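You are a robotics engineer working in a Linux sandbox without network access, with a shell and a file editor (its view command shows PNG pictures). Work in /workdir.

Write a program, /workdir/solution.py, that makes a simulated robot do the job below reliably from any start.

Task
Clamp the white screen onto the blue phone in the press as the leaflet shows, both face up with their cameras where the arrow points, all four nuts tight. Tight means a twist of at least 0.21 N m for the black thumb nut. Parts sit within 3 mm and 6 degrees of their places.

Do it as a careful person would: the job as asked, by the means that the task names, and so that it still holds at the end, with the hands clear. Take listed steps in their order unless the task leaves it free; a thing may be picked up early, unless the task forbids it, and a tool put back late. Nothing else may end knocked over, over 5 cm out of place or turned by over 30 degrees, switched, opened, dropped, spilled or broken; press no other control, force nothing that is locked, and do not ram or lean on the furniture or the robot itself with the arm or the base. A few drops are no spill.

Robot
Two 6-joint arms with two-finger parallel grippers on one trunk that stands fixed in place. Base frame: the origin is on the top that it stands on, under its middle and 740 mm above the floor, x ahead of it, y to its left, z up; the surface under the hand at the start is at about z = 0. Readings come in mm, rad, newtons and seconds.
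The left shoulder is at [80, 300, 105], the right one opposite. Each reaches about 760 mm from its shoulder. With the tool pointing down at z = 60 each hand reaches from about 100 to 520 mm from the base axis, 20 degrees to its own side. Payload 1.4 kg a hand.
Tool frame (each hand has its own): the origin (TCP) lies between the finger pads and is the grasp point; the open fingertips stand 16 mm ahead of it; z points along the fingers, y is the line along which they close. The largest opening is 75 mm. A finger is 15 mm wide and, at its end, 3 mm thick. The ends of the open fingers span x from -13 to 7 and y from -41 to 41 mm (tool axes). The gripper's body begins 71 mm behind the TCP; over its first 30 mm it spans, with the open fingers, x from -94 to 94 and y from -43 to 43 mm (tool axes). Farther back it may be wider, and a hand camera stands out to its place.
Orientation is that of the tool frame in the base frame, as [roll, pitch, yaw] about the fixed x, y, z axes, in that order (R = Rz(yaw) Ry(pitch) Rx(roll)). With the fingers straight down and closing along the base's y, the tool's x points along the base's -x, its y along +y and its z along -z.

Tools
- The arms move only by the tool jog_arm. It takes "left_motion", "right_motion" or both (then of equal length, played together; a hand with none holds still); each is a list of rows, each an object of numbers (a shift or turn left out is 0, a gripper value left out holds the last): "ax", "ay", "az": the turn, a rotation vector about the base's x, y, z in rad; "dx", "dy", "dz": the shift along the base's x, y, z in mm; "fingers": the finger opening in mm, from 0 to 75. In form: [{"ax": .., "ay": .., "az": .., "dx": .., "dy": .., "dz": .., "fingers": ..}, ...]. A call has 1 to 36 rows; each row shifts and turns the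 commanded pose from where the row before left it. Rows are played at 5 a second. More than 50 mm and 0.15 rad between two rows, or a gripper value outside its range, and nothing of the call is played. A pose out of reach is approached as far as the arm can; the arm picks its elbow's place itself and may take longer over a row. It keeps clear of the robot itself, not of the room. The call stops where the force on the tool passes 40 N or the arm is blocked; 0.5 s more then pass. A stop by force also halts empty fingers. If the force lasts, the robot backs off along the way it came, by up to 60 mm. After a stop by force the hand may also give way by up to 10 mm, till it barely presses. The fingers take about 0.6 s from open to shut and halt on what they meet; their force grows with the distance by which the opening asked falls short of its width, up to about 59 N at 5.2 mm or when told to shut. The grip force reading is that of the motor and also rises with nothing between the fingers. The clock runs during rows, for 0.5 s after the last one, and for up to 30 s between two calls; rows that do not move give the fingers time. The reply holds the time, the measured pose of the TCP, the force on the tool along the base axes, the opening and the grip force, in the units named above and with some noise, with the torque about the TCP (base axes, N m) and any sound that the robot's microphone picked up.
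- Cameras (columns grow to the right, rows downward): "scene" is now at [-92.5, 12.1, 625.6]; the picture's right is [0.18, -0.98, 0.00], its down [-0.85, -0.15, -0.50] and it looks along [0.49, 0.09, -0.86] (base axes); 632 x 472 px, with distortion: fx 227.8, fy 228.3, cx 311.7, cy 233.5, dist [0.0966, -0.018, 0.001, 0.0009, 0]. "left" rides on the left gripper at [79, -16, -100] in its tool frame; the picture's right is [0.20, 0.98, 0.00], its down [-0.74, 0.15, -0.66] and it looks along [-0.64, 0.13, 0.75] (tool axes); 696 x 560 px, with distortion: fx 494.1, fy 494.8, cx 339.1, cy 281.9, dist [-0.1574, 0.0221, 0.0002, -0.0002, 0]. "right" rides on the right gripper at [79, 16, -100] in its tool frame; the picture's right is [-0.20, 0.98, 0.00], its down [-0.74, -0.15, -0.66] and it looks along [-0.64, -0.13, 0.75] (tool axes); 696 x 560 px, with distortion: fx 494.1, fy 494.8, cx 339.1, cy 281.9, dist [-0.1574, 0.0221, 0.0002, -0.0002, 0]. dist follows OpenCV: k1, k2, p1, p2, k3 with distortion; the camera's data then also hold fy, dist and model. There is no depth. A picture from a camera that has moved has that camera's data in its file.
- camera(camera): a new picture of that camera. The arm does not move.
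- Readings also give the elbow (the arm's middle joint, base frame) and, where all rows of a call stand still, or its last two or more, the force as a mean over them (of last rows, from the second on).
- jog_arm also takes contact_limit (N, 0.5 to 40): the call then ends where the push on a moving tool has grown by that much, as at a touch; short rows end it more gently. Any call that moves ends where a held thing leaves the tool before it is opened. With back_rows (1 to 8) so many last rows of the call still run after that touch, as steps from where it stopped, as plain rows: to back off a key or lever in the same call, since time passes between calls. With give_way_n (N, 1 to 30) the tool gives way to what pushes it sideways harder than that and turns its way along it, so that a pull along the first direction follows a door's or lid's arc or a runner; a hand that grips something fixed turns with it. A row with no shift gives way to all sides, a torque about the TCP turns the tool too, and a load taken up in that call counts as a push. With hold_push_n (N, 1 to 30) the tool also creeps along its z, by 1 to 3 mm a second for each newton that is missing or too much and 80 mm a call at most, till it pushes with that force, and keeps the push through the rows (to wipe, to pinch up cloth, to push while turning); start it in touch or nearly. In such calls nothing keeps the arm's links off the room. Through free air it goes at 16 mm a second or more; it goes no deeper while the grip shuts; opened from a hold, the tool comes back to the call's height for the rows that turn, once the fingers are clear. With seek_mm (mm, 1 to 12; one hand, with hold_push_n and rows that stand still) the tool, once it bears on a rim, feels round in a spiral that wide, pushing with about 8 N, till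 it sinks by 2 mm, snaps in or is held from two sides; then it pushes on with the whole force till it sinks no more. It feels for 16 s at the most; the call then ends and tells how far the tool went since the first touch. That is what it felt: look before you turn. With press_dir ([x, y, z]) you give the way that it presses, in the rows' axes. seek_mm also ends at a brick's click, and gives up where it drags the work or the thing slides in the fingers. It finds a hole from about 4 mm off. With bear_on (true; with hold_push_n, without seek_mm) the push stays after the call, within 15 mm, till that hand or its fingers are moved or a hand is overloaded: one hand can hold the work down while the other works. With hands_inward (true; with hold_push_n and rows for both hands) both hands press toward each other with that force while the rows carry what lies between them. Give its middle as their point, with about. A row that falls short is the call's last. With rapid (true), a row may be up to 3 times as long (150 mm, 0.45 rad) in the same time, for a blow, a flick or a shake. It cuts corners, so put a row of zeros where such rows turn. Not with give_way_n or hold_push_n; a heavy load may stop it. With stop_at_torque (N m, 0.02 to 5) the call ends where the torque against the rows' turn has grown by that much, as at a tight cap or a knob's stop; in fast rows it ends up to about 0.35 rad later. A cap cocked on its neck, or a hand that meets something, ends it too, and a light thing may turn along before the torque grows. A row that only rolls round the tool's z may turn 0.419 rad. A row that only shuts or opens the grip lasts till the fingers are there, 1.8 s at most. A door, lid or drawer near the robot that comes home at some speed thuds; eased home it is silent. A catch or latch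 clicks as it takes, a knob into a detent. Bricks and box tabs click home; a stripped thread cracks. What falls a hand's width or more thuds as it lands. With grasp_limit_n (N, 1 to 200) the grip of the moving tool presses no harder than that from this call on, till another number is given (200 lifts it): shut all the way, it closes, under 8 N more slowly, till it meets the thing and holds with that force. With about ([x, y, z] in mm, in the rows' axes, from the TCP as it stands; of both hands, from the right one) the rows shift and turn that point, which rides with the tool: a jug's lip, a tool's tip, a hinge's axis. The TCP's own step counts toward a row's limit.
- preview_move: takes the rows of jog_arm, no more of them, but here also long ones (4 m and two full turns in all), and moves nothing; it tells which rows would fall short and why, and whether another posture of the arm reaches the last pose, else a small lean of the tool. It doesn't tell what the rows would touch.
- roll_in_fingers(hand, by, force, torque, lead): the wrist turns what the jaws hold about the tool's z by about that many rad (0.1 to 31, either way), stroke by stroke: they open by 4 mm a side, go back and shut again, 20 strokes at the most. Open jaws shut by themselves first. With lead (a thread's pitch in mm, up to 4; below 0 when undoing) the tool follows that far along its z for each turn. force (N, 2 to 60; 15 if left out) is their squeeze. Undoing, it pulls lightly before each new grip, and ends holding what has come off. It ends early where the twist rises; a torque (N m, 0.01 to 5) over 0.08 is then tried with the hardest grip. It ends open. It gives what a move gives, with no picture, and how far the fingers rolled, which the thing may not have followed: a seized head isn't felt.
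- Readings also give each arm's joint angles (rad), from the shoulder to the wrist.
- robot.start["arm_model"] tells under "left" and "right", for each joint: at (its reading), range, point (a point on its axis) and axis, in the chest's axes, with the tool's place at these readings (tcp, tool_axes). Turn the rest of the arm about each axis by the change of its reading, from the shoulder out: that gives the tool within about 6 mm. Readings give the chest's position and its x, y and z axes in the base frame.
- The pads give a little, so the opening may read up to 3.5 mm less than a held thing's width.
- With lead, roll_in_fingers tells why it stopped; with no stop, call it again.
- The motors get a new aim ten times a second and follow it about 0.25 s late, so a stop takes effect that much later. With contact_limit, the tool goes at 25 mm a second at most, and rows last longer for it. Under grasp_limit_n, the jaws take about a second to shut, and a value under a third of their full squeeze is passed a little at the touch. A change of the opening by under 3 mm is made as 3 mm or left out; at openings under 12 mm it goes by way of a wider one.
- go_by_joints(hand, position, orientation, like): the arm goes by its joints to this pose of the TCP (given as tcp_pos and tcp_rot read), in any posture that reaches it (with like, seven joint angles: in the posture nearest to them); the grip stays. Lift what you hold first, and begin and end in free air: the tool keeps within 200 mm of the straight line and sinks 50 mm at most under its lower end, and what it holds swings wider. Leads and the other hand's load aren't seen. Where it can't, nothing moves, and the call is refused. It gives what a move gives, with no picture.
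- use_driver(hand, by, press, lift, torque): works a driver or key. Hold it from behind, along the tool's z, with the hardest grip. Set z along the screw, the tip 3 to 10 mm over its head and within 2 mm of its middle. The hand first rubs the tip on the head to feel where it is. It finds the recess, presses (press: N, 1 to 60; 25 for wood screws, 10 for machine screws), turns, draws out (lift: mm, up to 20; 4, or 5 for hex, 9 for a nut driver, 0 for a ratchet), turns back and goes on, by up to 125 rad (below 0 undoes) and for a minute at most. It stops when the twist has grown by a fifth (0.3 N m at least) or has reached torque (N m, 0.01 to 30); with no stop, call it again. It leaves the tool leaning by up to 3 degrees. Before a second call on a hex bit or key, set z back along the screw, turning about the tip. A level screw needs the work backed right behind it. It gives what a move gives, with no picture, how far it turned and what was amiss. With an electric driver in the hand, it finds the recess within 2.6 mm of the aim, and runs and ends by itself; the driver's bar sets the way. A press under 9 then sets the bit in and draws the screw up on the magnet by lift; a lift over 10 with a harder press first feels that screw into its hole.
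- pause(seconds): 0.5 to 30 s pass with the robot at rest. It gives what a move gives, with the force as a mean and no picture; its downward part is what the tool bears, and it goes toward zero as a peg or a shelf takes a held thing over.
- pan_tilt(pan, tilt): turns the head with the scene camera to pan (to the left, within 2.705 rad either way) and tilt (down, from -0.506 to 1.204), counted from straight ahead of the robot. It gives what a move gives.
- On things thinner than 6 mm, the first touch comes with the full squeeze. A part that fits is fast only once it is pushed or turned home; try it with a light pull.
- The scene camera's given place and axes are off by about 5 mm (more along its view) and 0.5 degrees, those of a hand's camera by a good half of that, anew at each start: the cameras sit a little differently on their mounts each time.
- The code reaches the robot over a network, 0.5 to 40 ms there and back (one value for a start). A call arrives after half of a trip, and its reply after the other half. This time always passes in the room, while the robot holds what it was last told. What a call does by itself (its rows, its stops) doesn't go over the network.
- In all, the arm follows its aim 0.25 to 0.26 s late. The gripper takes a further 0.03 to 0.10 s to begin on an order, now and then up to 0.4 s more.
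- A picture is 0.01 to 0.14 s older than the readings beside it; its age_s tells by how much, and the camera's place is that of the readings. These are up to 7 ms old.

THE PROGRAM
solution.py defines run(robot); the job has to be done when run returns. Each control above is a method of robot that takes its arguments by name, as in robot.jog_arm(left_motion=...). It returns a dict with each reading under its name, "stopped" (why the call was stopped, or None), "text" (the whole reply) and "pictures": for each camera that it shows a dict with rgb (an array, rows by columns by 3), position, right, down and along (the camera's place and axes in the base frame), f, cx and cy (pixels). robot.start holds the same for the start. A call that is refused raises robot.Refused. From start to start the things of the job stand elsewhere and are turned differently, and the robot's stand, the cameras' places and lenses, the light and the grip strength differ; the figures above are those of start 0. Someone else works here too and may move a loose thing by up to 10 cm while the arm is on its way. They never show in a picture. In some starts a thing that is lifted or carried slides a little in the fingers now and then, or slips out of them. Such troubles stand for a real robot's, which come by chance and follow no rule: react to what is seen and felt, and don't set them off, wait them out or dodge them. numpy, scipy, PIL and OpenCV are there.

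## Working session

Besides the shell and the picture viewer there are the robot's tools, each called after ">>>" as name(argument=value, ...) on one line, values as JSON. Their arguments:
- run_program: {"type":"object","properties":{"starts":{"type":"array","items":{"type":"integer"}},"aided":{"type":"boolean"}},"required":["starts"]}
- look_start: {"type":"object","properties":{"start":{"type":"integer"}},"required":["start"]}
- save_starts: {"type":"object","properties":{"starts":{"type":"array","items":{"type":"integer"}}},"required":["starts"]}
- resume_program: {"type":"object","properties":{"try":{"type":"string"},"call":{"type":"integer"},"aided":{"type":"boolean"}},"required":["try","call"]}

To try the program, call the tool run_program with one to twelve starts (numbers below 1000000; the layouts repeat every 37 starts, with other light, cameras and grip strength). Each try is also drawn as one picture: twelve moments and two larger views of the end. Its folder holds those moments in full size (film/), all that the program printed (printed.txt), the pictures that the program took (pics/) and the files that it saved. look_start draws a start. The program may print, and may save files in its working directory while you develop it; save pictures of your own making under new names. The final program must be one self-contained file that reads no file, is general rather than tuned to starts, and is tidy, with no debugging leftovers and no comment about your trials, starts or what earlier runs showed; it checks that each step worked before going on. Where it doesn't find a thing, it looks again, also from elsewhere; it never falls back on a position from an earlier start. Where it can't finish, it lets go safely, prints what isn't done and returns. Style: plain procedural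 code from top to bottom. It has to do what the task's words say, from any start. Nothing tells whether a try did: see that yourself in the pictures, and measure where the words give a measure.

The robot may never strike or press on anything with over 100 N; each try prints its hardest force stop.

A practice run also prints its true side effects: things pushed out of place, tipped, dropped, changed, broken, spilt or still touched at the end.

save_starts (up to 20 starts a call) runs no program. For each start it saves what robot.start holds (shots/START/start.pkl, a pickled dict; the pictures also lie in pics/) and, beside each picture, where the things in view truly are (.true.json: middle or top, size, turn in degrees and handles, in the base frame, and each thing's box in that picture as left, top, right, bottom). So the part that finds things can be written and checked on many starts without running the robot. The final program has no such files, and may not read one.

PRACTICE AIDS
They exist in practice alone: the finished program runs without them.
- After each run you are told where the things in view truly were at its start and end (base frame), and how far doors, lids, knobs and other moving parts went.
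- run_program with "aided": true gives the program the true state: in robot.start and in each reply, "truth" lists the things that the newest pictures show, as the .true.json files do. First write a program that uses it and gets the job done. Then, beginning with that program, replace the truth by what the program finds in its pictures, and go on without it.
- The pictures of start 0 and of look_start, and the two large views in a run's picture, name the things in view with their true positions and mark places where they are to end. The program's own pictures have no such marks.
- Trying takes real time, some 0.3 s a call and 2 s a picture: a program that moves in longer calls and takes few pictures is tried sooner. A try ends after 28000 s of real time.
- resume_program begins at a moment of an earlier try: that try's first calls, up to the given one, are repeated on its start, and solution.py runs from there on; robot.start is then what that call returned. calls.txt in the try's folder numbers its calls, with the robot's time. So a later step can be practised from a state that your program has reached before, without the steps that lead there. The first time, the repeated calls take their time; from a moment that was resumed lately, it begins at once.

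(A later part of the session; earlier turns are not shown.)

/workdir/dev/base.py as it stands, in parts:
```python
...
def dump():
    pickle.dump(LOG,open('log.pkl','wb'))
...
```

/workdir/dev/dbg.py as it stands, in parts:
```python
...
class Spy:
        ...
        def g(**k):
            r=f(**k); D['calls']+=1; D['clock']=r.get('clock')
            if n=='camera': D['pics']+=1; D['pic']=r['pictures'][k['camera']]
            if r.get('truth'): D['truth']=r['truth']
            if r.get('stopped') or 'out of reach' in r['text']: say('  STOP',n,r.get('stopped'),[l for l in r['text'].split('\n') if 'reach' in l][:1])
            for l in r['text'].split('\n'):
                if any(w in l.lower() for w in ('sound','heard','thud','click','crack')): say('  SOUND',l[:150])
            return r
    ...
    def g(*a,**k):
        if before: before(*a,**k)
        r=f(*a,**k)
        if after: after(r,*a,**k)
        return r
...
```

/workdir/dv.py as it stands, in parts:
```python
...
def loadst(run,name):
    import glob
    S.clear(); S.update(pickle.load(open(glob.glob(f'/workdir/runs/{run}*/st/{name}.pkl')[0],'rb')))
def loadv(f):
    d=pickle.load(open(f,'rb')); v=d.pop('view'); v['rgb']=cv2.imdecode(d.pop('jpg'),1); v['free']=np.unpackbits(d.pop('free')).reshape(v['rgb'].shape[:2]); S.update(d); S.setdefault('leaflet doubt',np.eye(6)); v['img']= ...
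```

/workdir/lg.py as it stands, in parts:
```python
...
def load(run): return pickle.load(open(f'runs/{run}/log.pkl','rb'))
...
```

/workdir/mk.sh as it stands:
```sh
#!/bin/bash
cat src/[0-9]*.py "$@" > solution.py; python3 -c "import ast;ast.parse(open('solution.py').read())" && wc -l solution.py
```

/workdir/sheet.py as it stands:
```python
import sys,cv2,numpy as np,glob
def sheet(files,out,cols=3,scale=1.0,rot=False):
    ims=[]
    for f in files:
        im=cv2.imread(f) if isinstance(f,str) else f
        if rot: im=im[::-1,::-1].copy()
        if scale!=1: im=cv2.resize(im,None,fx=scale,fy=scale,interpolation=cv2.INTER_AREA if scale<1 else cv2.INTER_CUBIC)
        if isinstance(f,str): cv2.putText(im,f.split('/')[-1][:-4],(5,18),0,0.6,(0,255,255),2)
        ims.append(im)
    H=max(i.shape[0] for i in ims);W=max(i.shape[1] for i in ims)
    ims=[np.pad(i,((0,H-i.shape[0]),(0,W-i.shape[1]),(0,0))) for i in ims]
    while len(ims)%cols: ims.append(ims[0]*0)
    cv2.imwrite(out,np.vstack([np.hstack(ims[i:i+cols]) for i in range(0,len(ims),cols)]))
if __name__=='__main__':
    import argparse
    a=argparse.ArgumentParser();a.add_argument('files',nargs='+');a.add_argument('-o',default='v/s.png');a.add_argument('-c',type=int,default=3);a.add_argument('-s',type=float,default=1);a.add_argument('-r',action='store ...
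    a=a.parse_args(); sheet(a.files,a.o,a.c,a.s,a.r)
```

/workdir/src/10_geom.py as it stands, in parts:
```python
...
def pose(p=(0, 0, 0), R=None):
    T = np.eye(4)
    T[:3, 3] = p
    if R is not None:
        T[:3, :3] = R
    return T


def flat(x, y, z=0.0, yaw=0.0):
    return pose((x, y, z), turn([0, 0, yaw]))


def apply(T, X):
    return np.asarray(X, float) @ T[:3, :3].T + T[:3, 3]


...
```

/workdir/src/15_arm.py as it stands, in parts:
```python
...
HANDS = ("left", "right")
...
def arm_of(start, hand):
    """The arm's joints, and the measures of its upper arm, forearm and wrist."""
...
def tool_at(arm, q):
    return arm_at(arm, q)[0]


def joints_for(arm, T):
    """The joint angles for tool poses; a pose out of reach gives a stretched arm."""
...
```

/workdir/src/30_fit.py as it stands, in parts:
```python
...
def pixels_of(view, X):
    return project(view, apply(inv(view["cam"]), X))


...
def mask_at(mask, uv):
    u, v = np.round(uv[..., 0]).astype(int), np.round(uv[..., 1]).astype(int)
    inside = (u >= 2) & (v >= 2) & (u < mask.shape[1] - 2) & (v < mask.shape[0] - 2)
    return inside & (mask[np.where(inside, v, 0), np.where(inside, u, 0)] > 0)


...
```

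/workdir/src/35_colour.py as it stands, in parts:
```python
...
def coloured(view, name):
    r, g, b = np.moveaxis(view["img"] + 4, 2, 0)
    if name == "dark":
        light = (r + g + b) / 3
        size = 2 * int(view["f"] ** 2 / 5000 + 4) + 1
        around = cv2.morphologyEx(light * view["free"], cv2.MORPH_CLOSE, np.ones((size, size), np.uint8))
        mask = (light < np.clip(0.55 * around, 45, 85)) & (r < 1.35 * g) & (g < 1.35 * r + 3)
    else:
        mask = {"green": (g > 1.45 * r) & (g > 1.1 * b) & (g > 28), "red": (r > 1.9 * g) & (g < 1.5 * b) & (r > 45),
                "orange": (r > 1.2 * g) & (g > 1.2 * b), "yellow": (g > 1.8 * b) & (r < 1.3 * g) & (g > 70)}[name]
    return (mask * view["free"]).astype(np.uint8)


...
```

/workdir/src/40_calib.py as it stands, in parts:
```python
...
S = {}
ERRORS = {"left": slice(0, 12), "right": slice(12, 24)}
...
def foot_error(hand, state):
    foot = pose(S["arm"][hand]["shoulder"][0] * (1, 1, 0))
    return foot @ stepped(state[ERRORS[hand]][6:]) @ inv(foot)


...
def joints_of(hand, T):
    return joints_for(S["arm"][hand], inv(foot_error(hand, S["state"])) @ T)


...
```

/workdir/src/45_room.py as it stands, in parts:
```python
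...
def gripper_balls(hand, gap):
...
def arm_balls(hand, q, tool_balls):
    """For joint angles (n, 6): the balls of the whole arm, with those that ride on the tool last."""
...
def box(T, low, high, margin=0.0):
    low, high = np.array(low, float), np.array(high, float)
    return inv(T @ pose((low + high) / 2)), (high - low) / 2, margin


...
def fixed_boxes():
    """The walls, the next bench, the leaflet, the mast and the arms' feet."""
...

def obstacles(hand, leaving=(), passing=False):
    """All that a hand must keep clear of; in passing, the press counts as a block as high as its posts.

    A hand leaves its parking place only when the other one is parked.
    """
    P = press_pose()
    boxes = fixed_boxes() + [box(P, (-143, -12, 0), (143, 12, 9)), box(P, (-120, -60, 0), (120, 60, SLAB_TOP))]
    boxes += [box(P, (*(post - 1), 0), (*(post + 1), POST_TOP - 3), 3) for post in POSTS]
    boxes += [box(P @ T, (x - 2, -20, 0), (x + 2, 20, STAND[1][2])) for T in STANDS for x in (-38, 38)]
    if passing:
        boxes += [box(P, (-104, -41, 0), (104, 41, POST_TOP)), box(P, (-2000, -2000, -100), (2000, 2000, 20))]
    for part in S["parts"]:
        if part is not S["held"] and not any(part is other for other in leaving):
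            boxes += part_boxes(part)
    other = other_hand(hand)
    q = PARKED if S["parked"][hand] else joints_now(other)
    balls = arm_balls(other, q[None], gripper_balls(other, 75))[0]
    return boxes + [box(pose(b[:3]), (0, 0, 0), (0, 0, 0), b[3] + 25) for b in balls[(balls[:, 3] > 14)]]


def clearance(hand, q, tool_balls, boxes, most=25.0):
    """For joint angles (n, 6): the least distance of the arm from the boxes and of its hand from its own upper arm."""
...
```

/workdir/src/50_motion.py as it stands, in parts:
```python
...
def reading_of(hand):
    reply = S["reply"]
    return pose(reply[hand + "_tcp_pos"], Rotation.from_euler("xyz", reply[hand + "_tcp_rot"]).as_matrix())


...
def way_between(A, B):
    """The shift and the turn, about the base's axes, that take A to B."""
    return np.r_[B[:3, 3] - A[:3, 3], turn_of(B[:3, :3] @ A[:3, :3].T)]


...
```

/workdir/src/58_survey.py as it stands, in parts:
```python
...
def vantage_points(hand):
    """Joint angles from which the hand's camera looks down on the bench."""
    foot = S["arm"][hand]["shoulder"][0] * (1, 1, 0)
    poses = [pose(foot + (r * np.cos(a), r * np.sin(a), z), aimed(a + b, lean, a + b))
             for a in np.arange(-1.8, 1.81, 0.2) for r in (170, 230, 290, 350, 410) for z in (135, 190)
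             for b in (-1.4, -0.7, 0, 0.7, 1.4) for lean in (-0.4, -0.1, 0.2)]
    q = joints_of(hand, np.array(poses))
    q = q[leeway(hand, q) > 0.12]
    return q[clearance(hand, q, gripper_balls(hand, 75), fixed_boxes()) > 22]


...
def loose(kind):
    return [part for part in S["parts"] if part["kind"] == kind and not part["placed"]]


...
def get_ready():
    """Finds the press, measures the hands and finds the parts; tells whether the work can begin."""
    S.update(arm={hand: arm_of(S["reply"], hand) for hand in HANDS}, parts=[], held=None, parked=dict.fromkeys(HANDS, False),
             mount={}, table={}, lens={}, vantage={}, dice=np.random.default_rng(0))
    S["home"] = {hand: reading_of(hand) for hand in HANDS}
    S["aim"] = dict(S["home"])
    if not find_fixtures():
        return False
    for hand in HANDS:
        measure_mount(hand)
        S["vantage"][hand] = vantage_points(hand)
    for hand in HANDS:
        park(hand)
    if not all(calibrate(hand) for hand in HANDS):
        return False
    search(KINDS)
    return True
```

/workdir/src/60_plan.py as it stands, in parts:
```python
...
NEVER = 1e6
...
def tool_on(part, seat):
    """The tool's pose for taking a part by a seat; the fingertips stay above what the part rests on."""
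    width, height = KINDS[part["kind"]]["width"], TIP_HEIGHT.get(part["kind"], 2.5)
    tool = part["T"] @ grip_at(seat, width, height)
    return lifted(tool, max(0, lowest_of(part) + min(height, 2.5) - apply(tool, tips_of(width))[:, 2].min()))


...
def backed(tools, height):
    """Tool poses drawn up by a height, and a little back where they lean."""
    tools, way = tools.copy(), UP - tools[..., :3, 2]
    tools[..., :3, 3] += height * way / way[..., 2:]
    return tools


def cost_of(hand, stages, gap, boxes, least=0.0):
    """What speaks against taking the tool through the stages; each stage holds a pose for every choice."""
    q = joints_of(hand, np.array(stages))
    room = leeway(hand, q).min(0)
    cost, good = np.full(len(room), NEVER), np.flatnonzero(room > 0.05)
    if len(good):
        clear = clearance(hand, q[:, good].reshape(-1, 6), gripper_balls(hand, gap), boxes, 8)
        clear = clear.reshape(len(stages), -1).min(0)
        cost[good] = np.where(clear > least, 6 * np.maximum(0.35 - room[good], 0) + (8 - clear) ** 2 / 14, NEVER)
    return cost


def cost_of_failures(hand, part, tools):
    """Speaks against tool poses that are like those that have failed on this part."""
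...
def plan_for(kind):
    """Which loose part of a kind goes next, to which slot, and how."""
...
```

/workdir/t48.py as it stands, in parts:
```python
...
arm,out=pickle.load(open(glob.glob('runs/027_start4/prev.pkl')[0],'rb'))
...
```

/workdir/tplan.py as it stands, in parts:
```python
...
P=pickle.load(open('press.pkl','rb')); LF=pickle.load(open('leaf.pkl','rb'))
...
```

View /workdir/v/s.png

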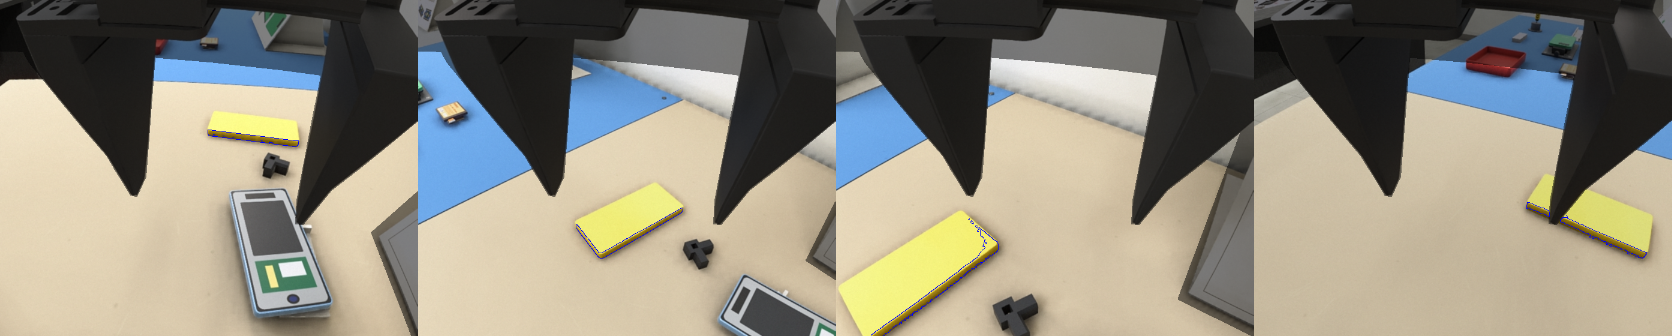

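```bash
cd /workdir && cat > t60.py <<'EOF'
from dv import *
for run in sorted(glob.glob('runs/028*')+glob.glob('runs/025*')+glob.glob('runs/020*')):
    try: R=pickle.load(open(run+'/st/ready.pkl','rb'))
    except: continue
    pts={k:[apply(p['T'],x) for p in R['parts'] if p['kind']==k for x in xs] for k,xs in (('pad',[(-30,0,10),(30,0,10)]),('plate',[(-70,0,6),(70,0,6)]),('spring',[(7,0,12),(-7,0,12)]))}
    if 'start34' in run: pts['pad']=[np.array([415,564,10.])]
    o={k:[] for k in pts}; tb=[]
    for n in range(7,R['D']['pics']+1):
        try: v=loadv(f'{run}/st/p{n}.pkl')
        except FileNotFoundError: continue
        for k,X in pts.items():
            for x in X:
                uv=pixels_of(v,x); L=apply(inv(v['cam']),x)
                if 50<L[2]<420 and L[2]>np.hypot(*L[:2]) and mask_at(cv2.erode(v['free'],np.ones((9,9),np.uint8)),uv): o[k].append(v['img'][int(uv[1]+.5),int(uv[0]+.5)]+4)
    f=lambda k,g: '%.2f/%.2f'%tuple(np.percentile(g(np.array(o[k]).T),[15,85])) if o[k] else '-'
    print(run[5:],'pad g/b',f('pad',lambda c:c[1]/c[2]),'r/g',f('pad',lambda c:c[0]/c[1]),'| plate r/g',f('plate',lambda c:c[0]/c[1]),'g/b',f('plate',lambda c:c[1]/c[2]),'| spring g/r',f('spring',lambda c:c[1]/c[0]),'g/b',f('spring',lambda c:c[1]/c[2]),R['table']['left'].round(),R['table']['right'].round())
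EOF
python t60.py
```

```text
020_start5 pad g/b 3.07/3.80 r/g 1.04/1.06 | plate r/g 2.73/3.03 g/b 0.94/0.94 | spring g/r 2.32/3.20 g/b 1.43/1.54 [163. 148. 118.] [162. 141. 111.]
020_start9 pad g/b 2.57/3.30 r/g 1.00/1.04 | plate r/g 2.61/2.74 g/b 0.95/0.96 | spring g/r 2.64/3.17 g/b 1.46/1.59 [186. 165. 137.] [222. 183. 145.]
025_start11 pad g/b 3.16/3.66 r/g 1.03/1.05 | plate r/g 2.85/3.14 g/b 0.94/1.10 | spring g/r 2.47/3.29 g/b 1.55/1.79 [173. 151. 120.] [178. 166. 153.]
025_start14 pad g/b 3.56/3.79 r/g 1.07/1.07 | plate r/g 2.76/2.76 g/b 0.97/0.97 | spring g/r 2.57/3.34 g/b 1.46/1.57 [155. 138. 109.] [138. 142. 124.]
025_start19 pad g/b 3.62/4.87 r/g 0.98/1.11 | plate r/g 2.77/2.84 g/b 0.94/0.96 | spring g/r 2.05/3.21 g/b 1.39/1.58 [145. 146. 125.] [215. 184. 146.]
025_start20 pad g/b 2.11/2.29 r/g 0.94/0.98 | plate r/g 2.81/2.82 g/b 0.94/0.95 | spring g/r 1.88/3.19 g/b 1.26/1.56 [198. 183. 151.] [203. 182. 153.]
025_start33 pad g/b 3.47/4.16 r/g 1.12/1.14 | plate r/g 2.82/3.12 g/b 0.93/1.06 | spring g/r 2.26/3.10 g/b 1.43/1.72 [144. 147. 144.] [164. 151. 123.]
025_start4 pad g/b 2.77/2.93 r/g 1.02/1.02 | plate r/g 2.82/2.93 g/b 0.95/0.97 | spring g/r 1.55/3.27 g/b 1.35/1.60 [189. 165. 132.] [167. 150. 127.]
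028_start13 pad g/b - r/g - | plate r/g 2.74/2.82 g/b 0.95/0.97 | spring g/r 2.91/3.35 g/b 1.50/1.71 [148. 142. 135.] [175. 159. 126.]
028_start16 pad g/b - r/g - | plate r/g 2.94/3.04 g/b 1.07/1.09 | spring g/r 2.36/2.80 g/b 1.54/1.75 [196. 183. 154.] [233. 223. 214.]
028_start17 pad g/b - r/g - | plate r/g 2.70/2.89 g/b 0.96/0.97 | spring g/r 1.23/3.29 g/b 1.16/1.59 [157. 132.  98.] [201. 174. 134.]
028_start18 pad g/b 2.69/3.93 r/g 1.03/1.13 | plate r/g 2.84/2.88 g/b 0.94/0.97 | spring g/r 1.45/3.14 g/b 1.34/1.78 [157. 156. 147.] [180. 162. 132.]
028_start21 pad g/b 2.55/3.68 r/g 1.06/1.07 | plate r/g 2.63/3.04 g/b 0.94/1.09 | spring g/r 1.88/3.23 g/b 1.48/1.79 [167. 159. 134.] [180. 181. 174.]
028_start22 pad g/b 2.47/2.55 r/g 0.93/0.98 | plate r/g 2.93/2.93 g/b 0.92/0.92 | spring g/r 1.71/3.25 g/b 1.30/1.64 [165. 152. 124.] [173. 158. 126.]
028_start25 pad g/b 3.07/3.31 r/g 1.11/1.13 | plate r/g 2.67/2.85 g/b 0.92/0.95 | spring g/r 2.13/3.24 g/b 1.46/1.62 [167. 176. 179.] [173. 161. 135.]
028_start32 pad g/b - r/g - | plate r/g 2.65/2.90 g/b 0.93/0.96 | spring g/r 1.01/3.06 g/b 1.09/1.60 [195. 192. 191.] [199. 178. 158.]
028_start34 pad g/b 1.56/1.62 r/g 0.92/0.93 | plate r/g 2.62/2.99 g/b 1.06/1.10 | spring g/r 2.67/3.25 g/b 1.56/1.78 [194. 179. 152.] [198. 201. 188.]
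028_start35 pad g/b 2.79/3.33 r/g 1.03/1.09 | plate r/g 2.63/2.84 g/b 0.94/0.95 | spring g/r 0.93/3.29 g/b 1.18/1.58 [164. 162. 155.] [172. 152. 130.]
028_start4 pad g/b 2.69/2.73 r/g 0.99/1.01 | plate r/g 2.84/2.87 g/b 0.95/0.96 | spring g/r 2.81/3.14 g/b 1.52/1.62 [196. 171. 138.] [165. 147. 125.]
028_start8 pad g/b 2.55/2.93 r/g 1.03/1.04 | plate r/g 2.97/3.01 g/b 1.08/1.11 | spring g/r 2.46/3.01 g/b 1.67/1.85 [169. 173. 172.] [203. 203. 197.]
```

```bash
cd /workdir && sed -i 's/"yellow": (g > 1.8 \* b) & (r < 1.3 \* g) & (g > 70)/"yellow": (g > 1.28 * b) \& (np.abs(r - g) < 0.3 * g) \& (g > 70)/' src/35_colour.py && grep -n '"yellow"' src/35_colour.py && cat > dev/e10.py <<'EOF'
def run(robot):
    S.clear(); S.update(robot=robot, reply=robot.start)
    h='right'; arm=arm_of(robot.start,h); A=reading_of(h); q0=joints_for(arm,A); lim=arm['limits'].T; out=[]
    part=dict(kind='nut',T=flat(118,-373,0))
    for yaw in np.arange(24)*np.pi/12:
      for lean in (-0.5,-0.39,-0.26,-0.13,0,0.13,0.26,0.39,0.52,0.65,0.77,0.9):
        for roll in (0,0.14,-0.14,0.28,-0.28,0.42,-0.42):
            T=tool_on(part,(0,0,yaw,lean,roll)); q=joints_for(arm,np.array([backed(T,z) for z in np.linspace(50,0,8)]))
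            if np.minimum(q-lim[0],lim[1]-q).min()<0.03: continue
            mid=q[0].copy(); mid[1:4]=q0[1:4]
            Q=np.vstack([np.linspace(q0,mid,8)[1:],np.linspace(mid,q[0],12)[1:],q[1:]]); P=[A]+list(tool_at(arm,Q))
            rows=[dict(zip(("dx","dy","dz","ax","ay","az"),map(float,way_between(a,b))),fingers=40) for a,b in zip(P,P[1:])]
            r=robot.preview_move(**{h+'_motion':rows}); out.append(((yaw,lean,roll),q[-1],r['text']))
    pickle.dump((arm,out),open('prev.pkl','wb'))
    print(len(out),sum('every' in o[2] for o in out))
    for s,q,t in [o for o in out if 'every' in o[2]][:30]: print(np.round(s,2).tolist(),q.round(2).tolist())
EOF
./mk.sh dev/dbg.py dev/e10.py
```

```text
13:                "orange": (r > 1.2 * g) & (g > 1.2 * b), "yellow": (g > 1.28 * b) & (np.abs(r - g) < 0.3 * g) & (g > 70)}[name]
2160 solution.py
```

>>> resume_program(try="028_start8", call=1)

```text
start 8: the program ran to its end; ended at 40 s after 960 calls; force stops 0; side effects: none; picture: runs/029_start8/film.png
truly, at the start (base frame, mm): corner stop middle [216.0, -31.0, 7.0], turned -78.0 degrees; corner stop middle [278.0, 59.0, 7.0], turned -83.0 degrees; corner stop middle [215.0, 181.0, 7.0], turned -95.0 degrees; corner stop middle [168.0, 99.0, 7.0], turned -111.0 degrees; blue phone body middle [432.0, 178.0, 15.0], turned -80.0 degrees; white screen middle [447.0, 17.0, 12.0], turned -89.0 degrees; yellow foam pad middle [255.0, 308.0, 5.0], turned 177.0 degrees; red press plate middle [499.0, -381.0, 17.0], turned -171.0 degrees; rubber spring middle [198.0, -129.0, 6.0], turned 149.0 degrees; rubber spring middle [346.0, -560.0, 6.0], turned 99.0 degrees; rubber spring middle [193.0, -385.0, 6.0], turned -110.0 degrees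; rubber spring middle [396.0, -502.0, 6.0], turned 9.0 degrees; black thumb nut middle [341.0, -289.0, 7.0], turned 116.0 degrees; black thumb nut middle [201.0, -243.0, 7.0], turned -61.0 degrees; black thumb nut middle [311.0, -368.0, 7.0], turned -123.0 degrees; leaflet middle [612.0, 5.0, 133.0], turned -88.0 degrees
truly, at the end (base frame, mm): corner stop middle [216.0, -31.0, 7.0], turned -78.0 degrees; corner stop middle [278.0, 59.0, 7.0], turned -83.0 degrees; corner stop middle [215.0, 181.0, 7.0], turned -95.0 degrees; corner stop middle [168.0, 99.0, 7.0], turned -111.0 degrees; blue phone body middle [432.0, 178.0, 15.0], turned -80.0 degrees; white screen middle [447.0, 17.0, 12.0], turned -89.0 degrees; yellow foam pad middle [255.0, 308.0, 5.0], turned 177.0 degrees; red press plate middle [499.0, -381.0, 17.0], turned -171.0 degrees; rubber spring middle [198.0, -129.0, 6.0], turned 149.0 degrees; rubber spring middle [346.0, -560.0, 6.0], turned 99.0 degrees; rubber spring middle [193.0, -385.0, 6.0], turned -110.0 degrees; rubber spring middle [396.0, -502.0, 6.0], turned 9.0 degrees; black thumb nut middle [341.0, -289.0, 7.0], turned 116.0 degrees; black thumb nut middle [201.0, -243.0, 7.0], turned -61.0 degrees; black thumb nut middle [311.0, -368.0, 7.0], turned -123.0 degrees; leaflet middle [612.0, 5.0, 133.0], turned -88.0 degrees
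960 31
[0.0, -0.5, 0.14] [-0.47, 0.08, 2.41, 1.16, 1.68, -0.48]
[0.0, -0.5, 0.28] [-0.55, 0.14, 2.36, 1.21, 1.61, -0.61]
[0.0, -0.5, 0.42] [-0.62, 0.21, 2.31, 1.26, 1.56, -0.73]
[0.0, -0.39, 0.14] [-0.52, -0.03, 2.45, 1.13, 1.65, -0.53]
[0.0, -0.39, 0.28] [-0.6, 0.04, 2.4, 1.18, 1.58, -0.66]
[0.0, -0.39, 0.42] [-0.68, 0.12, 2.35, 1.24, 1.52, -0.78]
[0.0, -0.26, 0.14] [-0.58, -0.17, 2.5, 1.11, 1.6, -0.6]
[0.0, -0.26, 0.28] [-0.68, -0.08, 2.44, 1.16, 1.53, -0.73]
[0.0, -0.26, 0.42] [-0.76, 0.02, 2.39, 1.21, 1.46, -0.85]
[0.0, -0.13, 0.42] [-0.86, -0.07, 2.42, 1.2, 1.4, -0.92]
[0.26, -0.5, 0.14] [-0.32, 0.03, 2.45, 1.15, 1.73, -0.58]
[0.26, -0.5, 0.28] [-0.4, 0.1, 2.4, 1.2, 1.67, -0.7]
[0.26, -0.5, 0.42] [-0.46, 0.18, 2.35, 1.25, 1.62, -0.82]
[0.26, -0.39, 0.28] [-0.46, 0.0, 2.43, 1.18, 1.63, -0.76]
[0.26, -0.39, 0.42] [-0.53, 0.1, 2.38, 1.24, 1.58, -0.87]
[0.26, -0.26, 0.42] [-0.62, 0.0, 2.4, 1.22, 1.52, -0.95]
[5.5, -0.5, 0.42] [-1.08, 0.21, 2.3, 1.24, 1.37, -0.47]
[5.76, -0.5, 0.28] [-0.85, 0.17, 2.32, 1.21, 1.5, -0.42]
[5.76, -0.5, 0.42] [-0.93, 0.22, 2.29, 1.25, 1.43, -0.56]
[5.76, -0.39, 0.42] [-0.98, 0.12, 2.34, 1.22, 1.4, -0.59]
[5.76, -0.26, 0.42] [-1.05, 0.01, 2.39, 1.18, 1.36, -0.63]
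[6.02, -0.5, 0.28] [-0.7, 0.16, 2.33, 1.21, 1.56, -0.52]
[6.02, -0.5, 0.42] [-0.77, 0.22, 2.29, 1.26, 1.49, -0.65]
[6.02, -0.39, 0.28] [-0.75, 0.05, 2.38, 1.18, 1.52, -0.56]
[6.02, -0.39, 0.42] [-0.83, 0.13, 2.33, 1.23, 1.46, -0.68]
[6.02, -0.26, 0.28] [-0.82, -0.07, 2.43, 1.15, 1.48, -0.61]
[6.02, -0.26, 0.42] [-0.9, 0.02, 2.38, 1.2, 1.41, -0.74]
[6.02, -0.13, 0.28] [-0.89, -0.19, 2.48, 1.12, 1.43, -0.67]
[6.02, -0.13, 0.42] [-0.99, -0.08, 2.43, 1.18, 1.35, -0.8]
[6.02, 0.0, 0.28] [-0.99, -0.31, 2.53, 1.11, 1.36, -0.75]
```

```bash
cd /workdir && cat > t61.py <<'EOF'
from t48 import *
from scipy.optimize import least_squares
arm2,o2=pickle.load(open('runs/029_start8/prev.pkl','rb'))
q=np.array([o[1] for o in o2]); ok=np.array(['every' in o[2] for o in o2]); h='right'
foot=pose(S['arm'][h]['shoulder'][0]*(1,1,0))
G=[box(foot,(-14,-89,0),(14,89,33),32),box(foot,(-8,-8,0),(8,8,115),52)]
c=clearance(h,q,gripper_balls(h,40),G,40); k=np.argsort(-c)[:70]
print(' '.join('%.0f%s'%(c[i],'+' if ok[i] else '-') for i in k)); print(np.sort(c[ok]).round())
# refit with a roof
Ys=[];bs=[]
for h in HANDS:
    qq,b=X[h][:,:6],X[h][:,6]>0; f=S['arm'][h]['shoulder'][0]*(1,1,0)
    g=(clearance(h,qq,gripper_balls(h,75),fixed_boxes()[4:7],40)>20)&(np.linalg.norm(tool_at(arm[h],qq)[:,:3,3]-f-(0,0,60),axis=1)<190)
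    Ys.append(arm_balls(h,qq[g],gripper_balls(h,75))[:,12:]-(*f,0)); bs.append(b[g])
Y=np.vstack(Ys); b=np.concatenate(bs); Y2=arm_balls('right',q,gripper_balls('right',40))[:,12:]-(*foot[:3,3],0)
def dist(p,Y):
    x,y,z,r=np.moveaxis(Y,-1,0); y=np.abs(y)
    def bx(d): d=np.stack(d,-1); return np.linalg.norm(np.maximum(d,0),axis=-1)+np.minimum(d.max(-1),0)
    col=bx([np.abs(x)-p[0],y-p[0],z-p[1]])-p[2]
    u=(y-p[3])*np.cos(p[4])-z*np.sin(p[4]); w=(y-p[3])*np.sin(p[4])+z*np.cos(p[4])
    roof=bx([np.abs(x)-p[5],u-p[7],w])-p[6]
    return (np.minimum(col,roof)-r).min(1)
def res(p):
    d=dist(p,Y); e=dist(p,Y2); return np.r_[np.where(b,d,np.minimum(d,0)),np.where(ok,2*np.minimum(e,0),np.maximum(e,0))]
for p0 in ([5,115,50,120,0.6,14,26,0],[5,115,50,150,0.3,25,15,-30]):
    s=least_squares(res,np.array(p0,float),loss='soft_l1',f_scale=2,bounds=([0,50,0,0,0,0,0,-100],[50,200,80,300,1.4,60,60,50]))
    d=dist(s.x,Y); e=dist(s.x,Y2); print(round(s.cost),s.x,np.percentile(d[b],[0,5,25,50,75,90,95,100]),np.percentile(d[~b],[0,0.2,1,3]))
    k=np.argsort(-e)[:50]; print(' '.join('%.0f%s'%(e[i],'+' if ok[i] else '-') for i in k))
EOF
python t61.py
```

```text
4- 4- 4- 4+ 4+ 4+ 4+ 4+ 4+ 3+ 2- 1- 0+ -0- -0+ -1+ -1- -1+ -1- -1- -1+ -1+ -1+ -1+ -1+ -1+ -1- -1- -2+ -2+ -2- -2+ -2- -2+ -2- -2+ -2- -2+ -2- -3+ -3- -3- -5- -5- -5- -5- -5+ -5- -5- -5+ -5+ -5- -5- -6- -6+ -6- -6- -6- -6- -6- -6- -6- -6- -6- -6- -6- -6- -6- -6- -6-
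[-11.  -9.  -9.  -6.  -5.  -5.  -5.  -3.  -2.  -2.  -2.  -2.  -2.  -2.  -1.  -1.  -1.  -1.  -1.  -1.  -1.  -1.  -0.   0.   3.   4.   4.   4.   4.   4.   4.]
513 [  0.   122.21  53.   148.59   0.43  14.19  29.99 -71.33] [-9.59 -7.81 -1.7   1.56  5.28 10.41 11.09 15.1 ] [-5.74 -4.04 -1.8   2.26]
6- 6+ 6- 5+ 5+ 5- 5+ 5+ 5+ 5+ 5+ 5+ 5+ 4+ 4+ 4+ 4+ 4+ 4+ 4- 3+ 3+ 3- 2- 2- 1- 1- 1- 1- 0+ 0+ 0- 0+ 0- 0- 0- 0- 0- 0+ 0+ 0+ 0- 0- 0+ 0- -0- -0- -0- -1- -1+
513 [  0.   122.21  53.   148.6    0.43  14.19  29.99 -71.33] [-9.59 -7.81 -1.7   1.56  5.28 10.41 11.09 15.1 ] [-5.74 -4.04 -1.8   2.26]
6- 6+ 6- 5+ 5+ 5- 5+ 5+ 5+ 5+ 5+ 5+ 5+ 4+ 4+ 4+ 4+ 4+ 4+ 4- 3+ 3+ 3- 2- 2- 1- 1- 1- 1- 0+ 0+ 0- 0+ 0- 0- 0- 0- 0- 0+ 0+ 0+ 0- 0- 0+ 0- -0- -0- -0- -1- -1+
```

```bash
cd /workdir && python - <<'EOF'
s=open('src/45_room.py').read()
old=s[s.index('    for hand in HANDS:\n        foot = pose('):s.index('def obstacles')]
new='''    for hand in HANDS:
        foot = pose(S["arm"][hand]["shoulder"][0] * (1, 1, 0))
        boxes += [box(foot, (-36, -100, -20), (36, 100, 2)), box(foot, (-8, -8, 0), (8, 8, 115), 42)]
    return boxes


def guarded(hand):
    """The room round an arm's foot that the robot keeps its grippers out of."""
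    foot = foot_error(hand, S["state"]) @ pose(S["arm"][hand]["shoulder"][0] * (1, 1, 0))
    return [box(foot, (-14, -89, 0), (14, 89, 33), 28), box(foot, (0, 0, 0), (0, 0, 115), 55)]


'''
s=s.replace(old,new)
s=s.replace('''box(P, (-2000, -2000, -100), (2000, 2000, 20))]
''','''box(P, (-2000, -2000, -100), (2000, 2000, 20))]
        boxes += guarded("left") + guarded("right")
''')
open('src/45_room.py','w').write(s)
s=open('src/60_plan.py').read()
old=s[s.index('        clear = clearance(hand, q[:, good]'):s.index('    return cost\n\n\ndef cost_of_failures')]
new='''        q, balls, offsets = q[:, good].reshape(-1, 6), gripper_balls(hand, gap), S["state"][ERRORS[hand]][:6]
        clear = clearance(hand, q, balls, boxes, 8).reshape(len(stages), -1).min(0)
        allowed = clearance(hand, q - offsets, balls, guarded(hand), 14).reshape(len(stages), -1).min(0)
        cost[good] = 6 * np.maximum(0.35 - room[good], 0) + (8 - clear) ** 2 / 14 + (14 - allowed) ** 2 / 40
        cost[good[(clear <= least) | (allowed < least - 5)]] = NEVER
'''
s=s.replace(old,new)
open('src/60_plan.py','w').write(s)
s=open('src/58_survey.py').read()
s=s.replace("gripper_balls(hand, 75), fixed_boxes()) > 22]","gripper_balls(hand, 75), fixed_boxes() + guarded(hand)) > 22]")
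open('src/58_survey.py','w').write(s)
EOF
cat > t62.py <<'EOF'
from dv import *
for run,st,k in (('028_start8','spring','nut'),('028_start35','spring','nut'),('028_start4','screen','pad'),('025_start20','screen','pad'),('025_start14','ready','stop'),('028_start25','ready','stop')):
    loadst(run,st); S['parked']=dict(left=True,right=True)
    f=lambda p: min(np.linalg.norm(p['T'][:2,3]-(60,y)) for y in (300,-300)); part=min(loose(k),key=f); S['parts']=[p for p in S['parts'] if p['kind']!=k or p is part]
    t=time.time(); p=plan_for(k); print(run,part['T'][:2,3],p and (p['hand'],round(p['cost'],1),p['slot'],p['seat'].round(2),p['gap']),'%.1f'%(time.time()-t))
    if p:
        h=p['hand']; q=joints_of(h,tool_on(part,p['seat']))-S['state'][ERRORS[h]][:6]; print('   guard',clearance(h,q[None],gripper_balls(h,p['gap']),guarded(h)),foot_error(h,S['state'])[:3,3])
EOF
python t62.py
```

```text
028_start8 [ 113.97 -381.64] ('right', np.float64(8.7), 0, array([ 0.  ,  0.  ,  0.26, -0.13,  0.  ]), np.int64(36)) 0.1
   guard [1.37] [ 12.56 -10.85  -7.56]
028_start35 [ 125.79 -244.1 ] ('right', np.float64(3.1), 0, array([ 0.  ,  0.  ,  6.02, -0.26,  0.  ]), np.int64(46)) 0.2
   guard [6.97] [ 3.94  2.97 -3.43]
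028_start4 [ 11.83 163.03] ('right', np.float64(3.7), 0, array([0.  , 0.  , 0.  , 0.62, 0.  ]), np.int64(73)) 0.1
   guard [25.] [-13.31  -3.21  -1.74]
025_start20 [111.93 159.03] ('left', np.float64(3.0), None, array([-14.  ,   0.  ,   3.14,  -0.13,   0.  ]), np.int64(73)) 1.5
   guard [8.88] [ 7.42 -0.89 -4.54]
025_start14 [ 11.9  183.45] ('right', np.float64(5.5), 2, array([-2.  , -6.5 ,  3.14,  0.52,  0.  ]), np.int64(45)) 0.1
   guard [25.] [ 3.49  0.39 -4.27]
028_start25 [ 74.07 161.25] ('right', np.float64(4.1), None, array([-2.  , -6.5 ,  3.14, -0.13,  0.1 ]), np.int64(45)) 1.3
   guard [25.] [-5.42 -4.38 -2.54]
```

```bash
cd /workdir && sed -n '/^def best_fit/,$p' src/30_fit.py; sed -n '/^def best_fit/,/^def find_press/p' src/35_colour.py src/2*.py | head -30; grep -n "last seen\|def forget\|forget(" src/*.py; cat tr.py | head -20
```

```text
def best_fit(view, model, guesses, prior, shift, reaches, others=(), keep=3, mean=None):
    """Tries the guessed poses and gives the fit that matches best."""
    slid = [(*slid_to_edges(view, model, T, shift, others), T) for T in guesses]
    slid.sort(key=lambda s: -s[0])
    fits = [fit(view, model, T, prior, reaches, others, guess if mean is None else mean) for _, T, guess in slid[:keep]]
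    return max(fits, key=lambda f: f["match"], default=dict(T=None, match=0.0, length=0.0))


def colours_at(view, X):
    """The picture's colours at those of the points that it shows."""
    uv = pixels_of(view, X)
    seen = mask_at(view["free"], uv) & (apply(inv(view["cam"]), X)[:, 2] > 20)
    u, v = np.round(uv[seen]).astype(int).T
    return view["img"][v, u], seen


def arrow_evidence(view, T):
    """Above zero where the arrows on the press lie as T has them, below where they lie the other way round."""
    marks = at_height([(x, y) for x in (20, 22, 24) for y in (-10, -9, 9, 10)] + [(x, -52) for x in range(-20, 21, 3)], SLAB_TOP)
    sides = [colours_at(view, apply(T @ flat(0, 0, 0, a), marks))[0] @ ORANGE for a in (0, np.pi)]
    return sides[0].mean() - sides[1].mean() if min(map(len, sides)) > 8 else 0.0


def find_press(view):
src/65_handle.py:89:        forget(part, planned[:3, 3])
src/65_handle.py:246:        forget(part, part["T"][:3, 3])
src/80_main.py:9:def forget(part, near):
src/80_main.py:11:    S["last seen"] = near
src/80_main.py:26:    forget(part, tool_of(hand)[:3, 3] * (1, 1, 0))
src/80_main.py:33:        search([kind], S.get("last seen"), 20)
src/80_main.py:37:            forget(part, middle_of(part))
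import json,sys,glob
def truth(s):
    out={}
    for c in ['scene','left','right']:
        for t in json.load(open(f'shots/{s}/pics/000_{c}.true.json'))['things']:
            out[(t['name'],tuple(t['centre']))]=t
    return list(out.values())
if __name__=='__main__':
  for s in range(20):
    T=truth(s)
    print(s,len(T))
    names=sorted(set(t['name'] for t in T))
    for n in names:
        print('   ',n,[(*[int(x) for x in t['centre']],int(t['yaw']))+((t['tilt'],) if t.get('tilt') else ()) for t in T if t['name']==n], [t['size'] for t in T if t['name']==n][0] if s<3 or n not in ('corner stop','rubber spring','black thumb nut') else '')
```

```bash
cd /workdir && ls && wc -l src/* && cat mk.sh && cat dev/dbg.py
```

```text
S0.pkl
S1.pkl
S2.pkl
S3.pkl
ba0.pkl
ba0.py
cal.py
calf.py
calp.pkl
calp.py
calq.py
calr.py
cals.py
crop.py
dev
dv.py
err_009_start0.pkl
err_009_start1.pkl
err_009_start2.pkl
err_009_start3.pkl
ev.sh
fixst.py
ins.py
leaf.pkl
lg.py
map.py
mk.sh
mont.py
mont2.py
mount0.pkl
pics
press.pkl
pv.py
runs
sheet.py
shots
solution.py
src
src_bak1
src_bak2
start0
t1.py
t10.py
t11.py
t12.py
t13.py
t14.py
t15.py
t16.py
t17.py
t18.py
t19.py
t2.py
t20.py
t21.py
t22.py
t23.py
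t24.py
t25.py
t26.py
t27.py
t28.py
t29.py
t3.py
t30.py
t31.py
t32.py
t33.py
t34.py
t35.py
t36.py
t37.py
t38.py
t39.py
t4.py
t40.py
t41.py
t42.py
t43.py
t44.py
t45.py
t46.py
t47.py
t48.py
t49.py
t5.py
t50.py
t51.py
t52.py
t53.py
t54.py
t55.py
t56.py
t57.py
t58.py
t59.py
t5b.py
t6.py
t60.py
t61.py
t62.py
t7.py
t8.py
t9.py
tp.py
tplan.py
tq.py
tr.py
tw.sh
v
   91 src/10_geom.py
   72 src/15_arm.py
   82 src/20_edges.py
   41 src/25_hand.py
  103 src/27_parts.py
  163 src/30_fit.py
   86 src/35_colour.py
  131 src/40_calib.py
  170 src/45_room.py
  108 src/50_motion.py
  177 src/55_see.py
  170 src/58_survey.py
  235 src/60_plan.py
  246 src/65_handle.py
  128 src/70_screw.py
   77 src/80_main.py
 2080 total
#!/bin/bash
cat src/[0-9]*.py "$@" > solution.py; python3 -c "import ast;ast.parse(open('solution.py').read())" && wc -l solution.py

# ======== dev only
import pickle,time,traceback,os
np.set_printoptions(precision=1,suppress=True,linewidth=200)
D=dict(calls=0,pics=0,t0=time.time(),truth={})
NAME={'corner stop':'stop','blue phone body':'phone','white screen':'screen','yellow foam pad':'pad','red press plate':'plate','rubber spring':'spring','black thumb nut':'nut'}
class Spy:
    def __init__(s,r): s.r=r; s.start=r.start; s.Refused=r.Refused
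    def __getattr__(s,n):
        f=getattr(s.r,n)
        def g(**k):
            r=f(**k); D['calls']+=1; D['clock']=r.get('clock')
            if n=='camera': D['pics']+=1; D['pic']=r['pictures'][k['camera']]
            if r.get('truth'): D['truth']=r['truth']
            if r.get('stopped') or 'out of reach' in r['text']: say('  STOP',n,r.get('stopped'),[l for l in r['text'].split('\n') if 'reach' in l][:1])
            for l in r['text'].split('\n'):
                if any(w in l.lower() for w in ('sound','heard','thud','click','crack')): say('  SOUND',l[:150])
            return r
        return g
def say(*a):
    with open('log.txt','a') as f: print('[%d p%d]'%(D['calls'],D['pics']),*a,file=f)
def tell(*a): say(*a); print(*a)
def plain(): return {k:v for k,v in S.items() if k not in('robot','lens','vantage')}|{'reply':{k:v for k,v in S['reply'].items() if k!='pictures'}}
def keep(name,full=False):
    d=plain()
    if full: d.update(lens={h:{k:v for k,v in l.items() if k not in('img','slopes')} for h,l in S['lens'].items()},vantage=S['vantage'])
    d['D']={k:D[k] for k in('calls','pics')}
    os.makedirs('st',exist_ok=True); pickle.dump(d,open('st/%s.pkl'%name,'wb'))
def hook(name,after=None,before=None):
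    f=globals()[name]
    def g(*a,**k):
        if before: before(*a,**k)
        r=f(*a,**k)
        if after: after(r,*a,**k)
        return r
    globals()[name]=g
def _look(v,hand,*a):
    d=plain(); d['view']={k:x for k,x in v.items() if k not in('img','free')}; d['jpg']=cv2.imencode('.png',D['pic']['rgb'])[1]; d['free']=np.packbits(v['free'])
    os.makedirs('st',exist_ok=True); pickle.dump(d,open('st/p%d.pkl'%D['pics'],'wb'))
hook('look',_look)
def ps(T): return '(%.1f %.1f %.1f y%.1f t%.1f)'%(*T[:3,3],np.degrees(yaw_of(T)),np.degrees(tilt_of(T)))
hook('learn_from_press',lambda r,v,*a: say('press',v['hand'],'none' if r is None else '%.2f %d %s'%(r['match'],r['length'],ps(press_pose()))))
hook('spot_parts',lambda r,v: say('spot',' '.join('%s%.2f@%d,%d'%(f['kind'],f['match'],*f['T'][:2,3]) for f in r)))
hook('travel',lambda r,*a,**k: r or say('TRAVEL FAILED',a[0],ps(a[1])))
hook('park',lambda r,*a,**k: r or say('PARK FAILED',a[0]))

def rel(T): return ps(inv(press_pose())@T)
def force(h): return np.array(S['reply'][h+'_wrist_force'])
hook('refit',lambda r,v,p,*a: say(' refit',p['kind'],'%.2f %d'%(r['match'],r['length']),'d',None if r['T'] is None else step_of(inv(p['T'])@r['T'])*[1,1,1,57.3,57.3,57.3]))
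hook('plan_for',lambda p,k: say('PLAN',k,None if p is None else '%s slot %s cost %.1f seat %s gap %d at %s'%(p['hand'],p.get('slot','shove'),p['cost'],p['seat'].round(2).tolist(),p['gap'],ps(p['part']['T']))))
hook('take',lambda r,p: say('TAKE',r,'gap',gap_of(p['hand']),'grip',S['reply'][p['hand']+'_grip_force']))
hook('approach',lambda r,p: r is None and say('APPROACH FAILED'))
hook('put',lambda r,p: say('PUT',r))
def _mv(r,h,poses,*a,**k):
    if len(poses) and k.get('step',45)<10: say('  mv',len(poses),'miss',way_between(poses[-1],tool_of(h))*[1,1,1,57.3,57.3,57.3],'F',force(h))
hook('move',_mv)
hook('settle',lambda r,h,T,*a,**k: say('  settle',r,way_between(T,tool_of(h))*[1,1,1,57.3,57.3,57.3],'F',force(h)))

hook('check_place',lambda r,h,p: say('SITS',p['placed'],p['kind']))
hook('lay_down',lambda r,*a: r and say('LAID'))
hook('get_rid_of_load',lambda r,*a: say('RID',r))
hook('get_ready',lambda r: (keep('ready',True),say('READY',r,lacking(KINDS))))
hook('do_kind',lambda r,k: (keep(k,True),say('KIND',k,r,'%d'%(time.time()-D['t0']))))
hook('swing',lambda r,st,to,f,**k: f or say('  turn %.2f'%angle_of(st),'%.2f'%twist_on(st['hand']),way_between(round_nut(st['nut'],st['grip'],[to])[0],tool_of(st['hand']))*[1,1,1,57.3,57.3,57.3],force(st['hand']),gap_of(st['hand'])))
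hook('best_stance',lambda r,n: say('STANCE',n['slot'],r and '%s %.1f %.1f'%(r['hand'],r['lean'],r['begin']-r['end'])))
hook('turn_nut',lambda r,n,*a: say('NUT',n['slot'],np.round(a,2),'turned %.1f twist %.2f z %.1f'%(n['turned'],n['twist'],n['T'][2,3])))
hook('do_job',lambda r: tell('real %d'%(time.time()-D['t0']),' '.join('%.2f'%p.get('twist',0) for p in S['parts'] if p['kind']=='nut')))
_run=run
def run(robot): _run(Spy(robot))
def restore(robot,run,name):
    import glob
    d=pickle.load(open(glob.glob('/workdir/runs/%s*/st/%s.pkl'%(run,name))[0],'rb')); D.update(d.pop('D',{})); S.clear(); S.update(d); S['robot']=Spy(robot)
```

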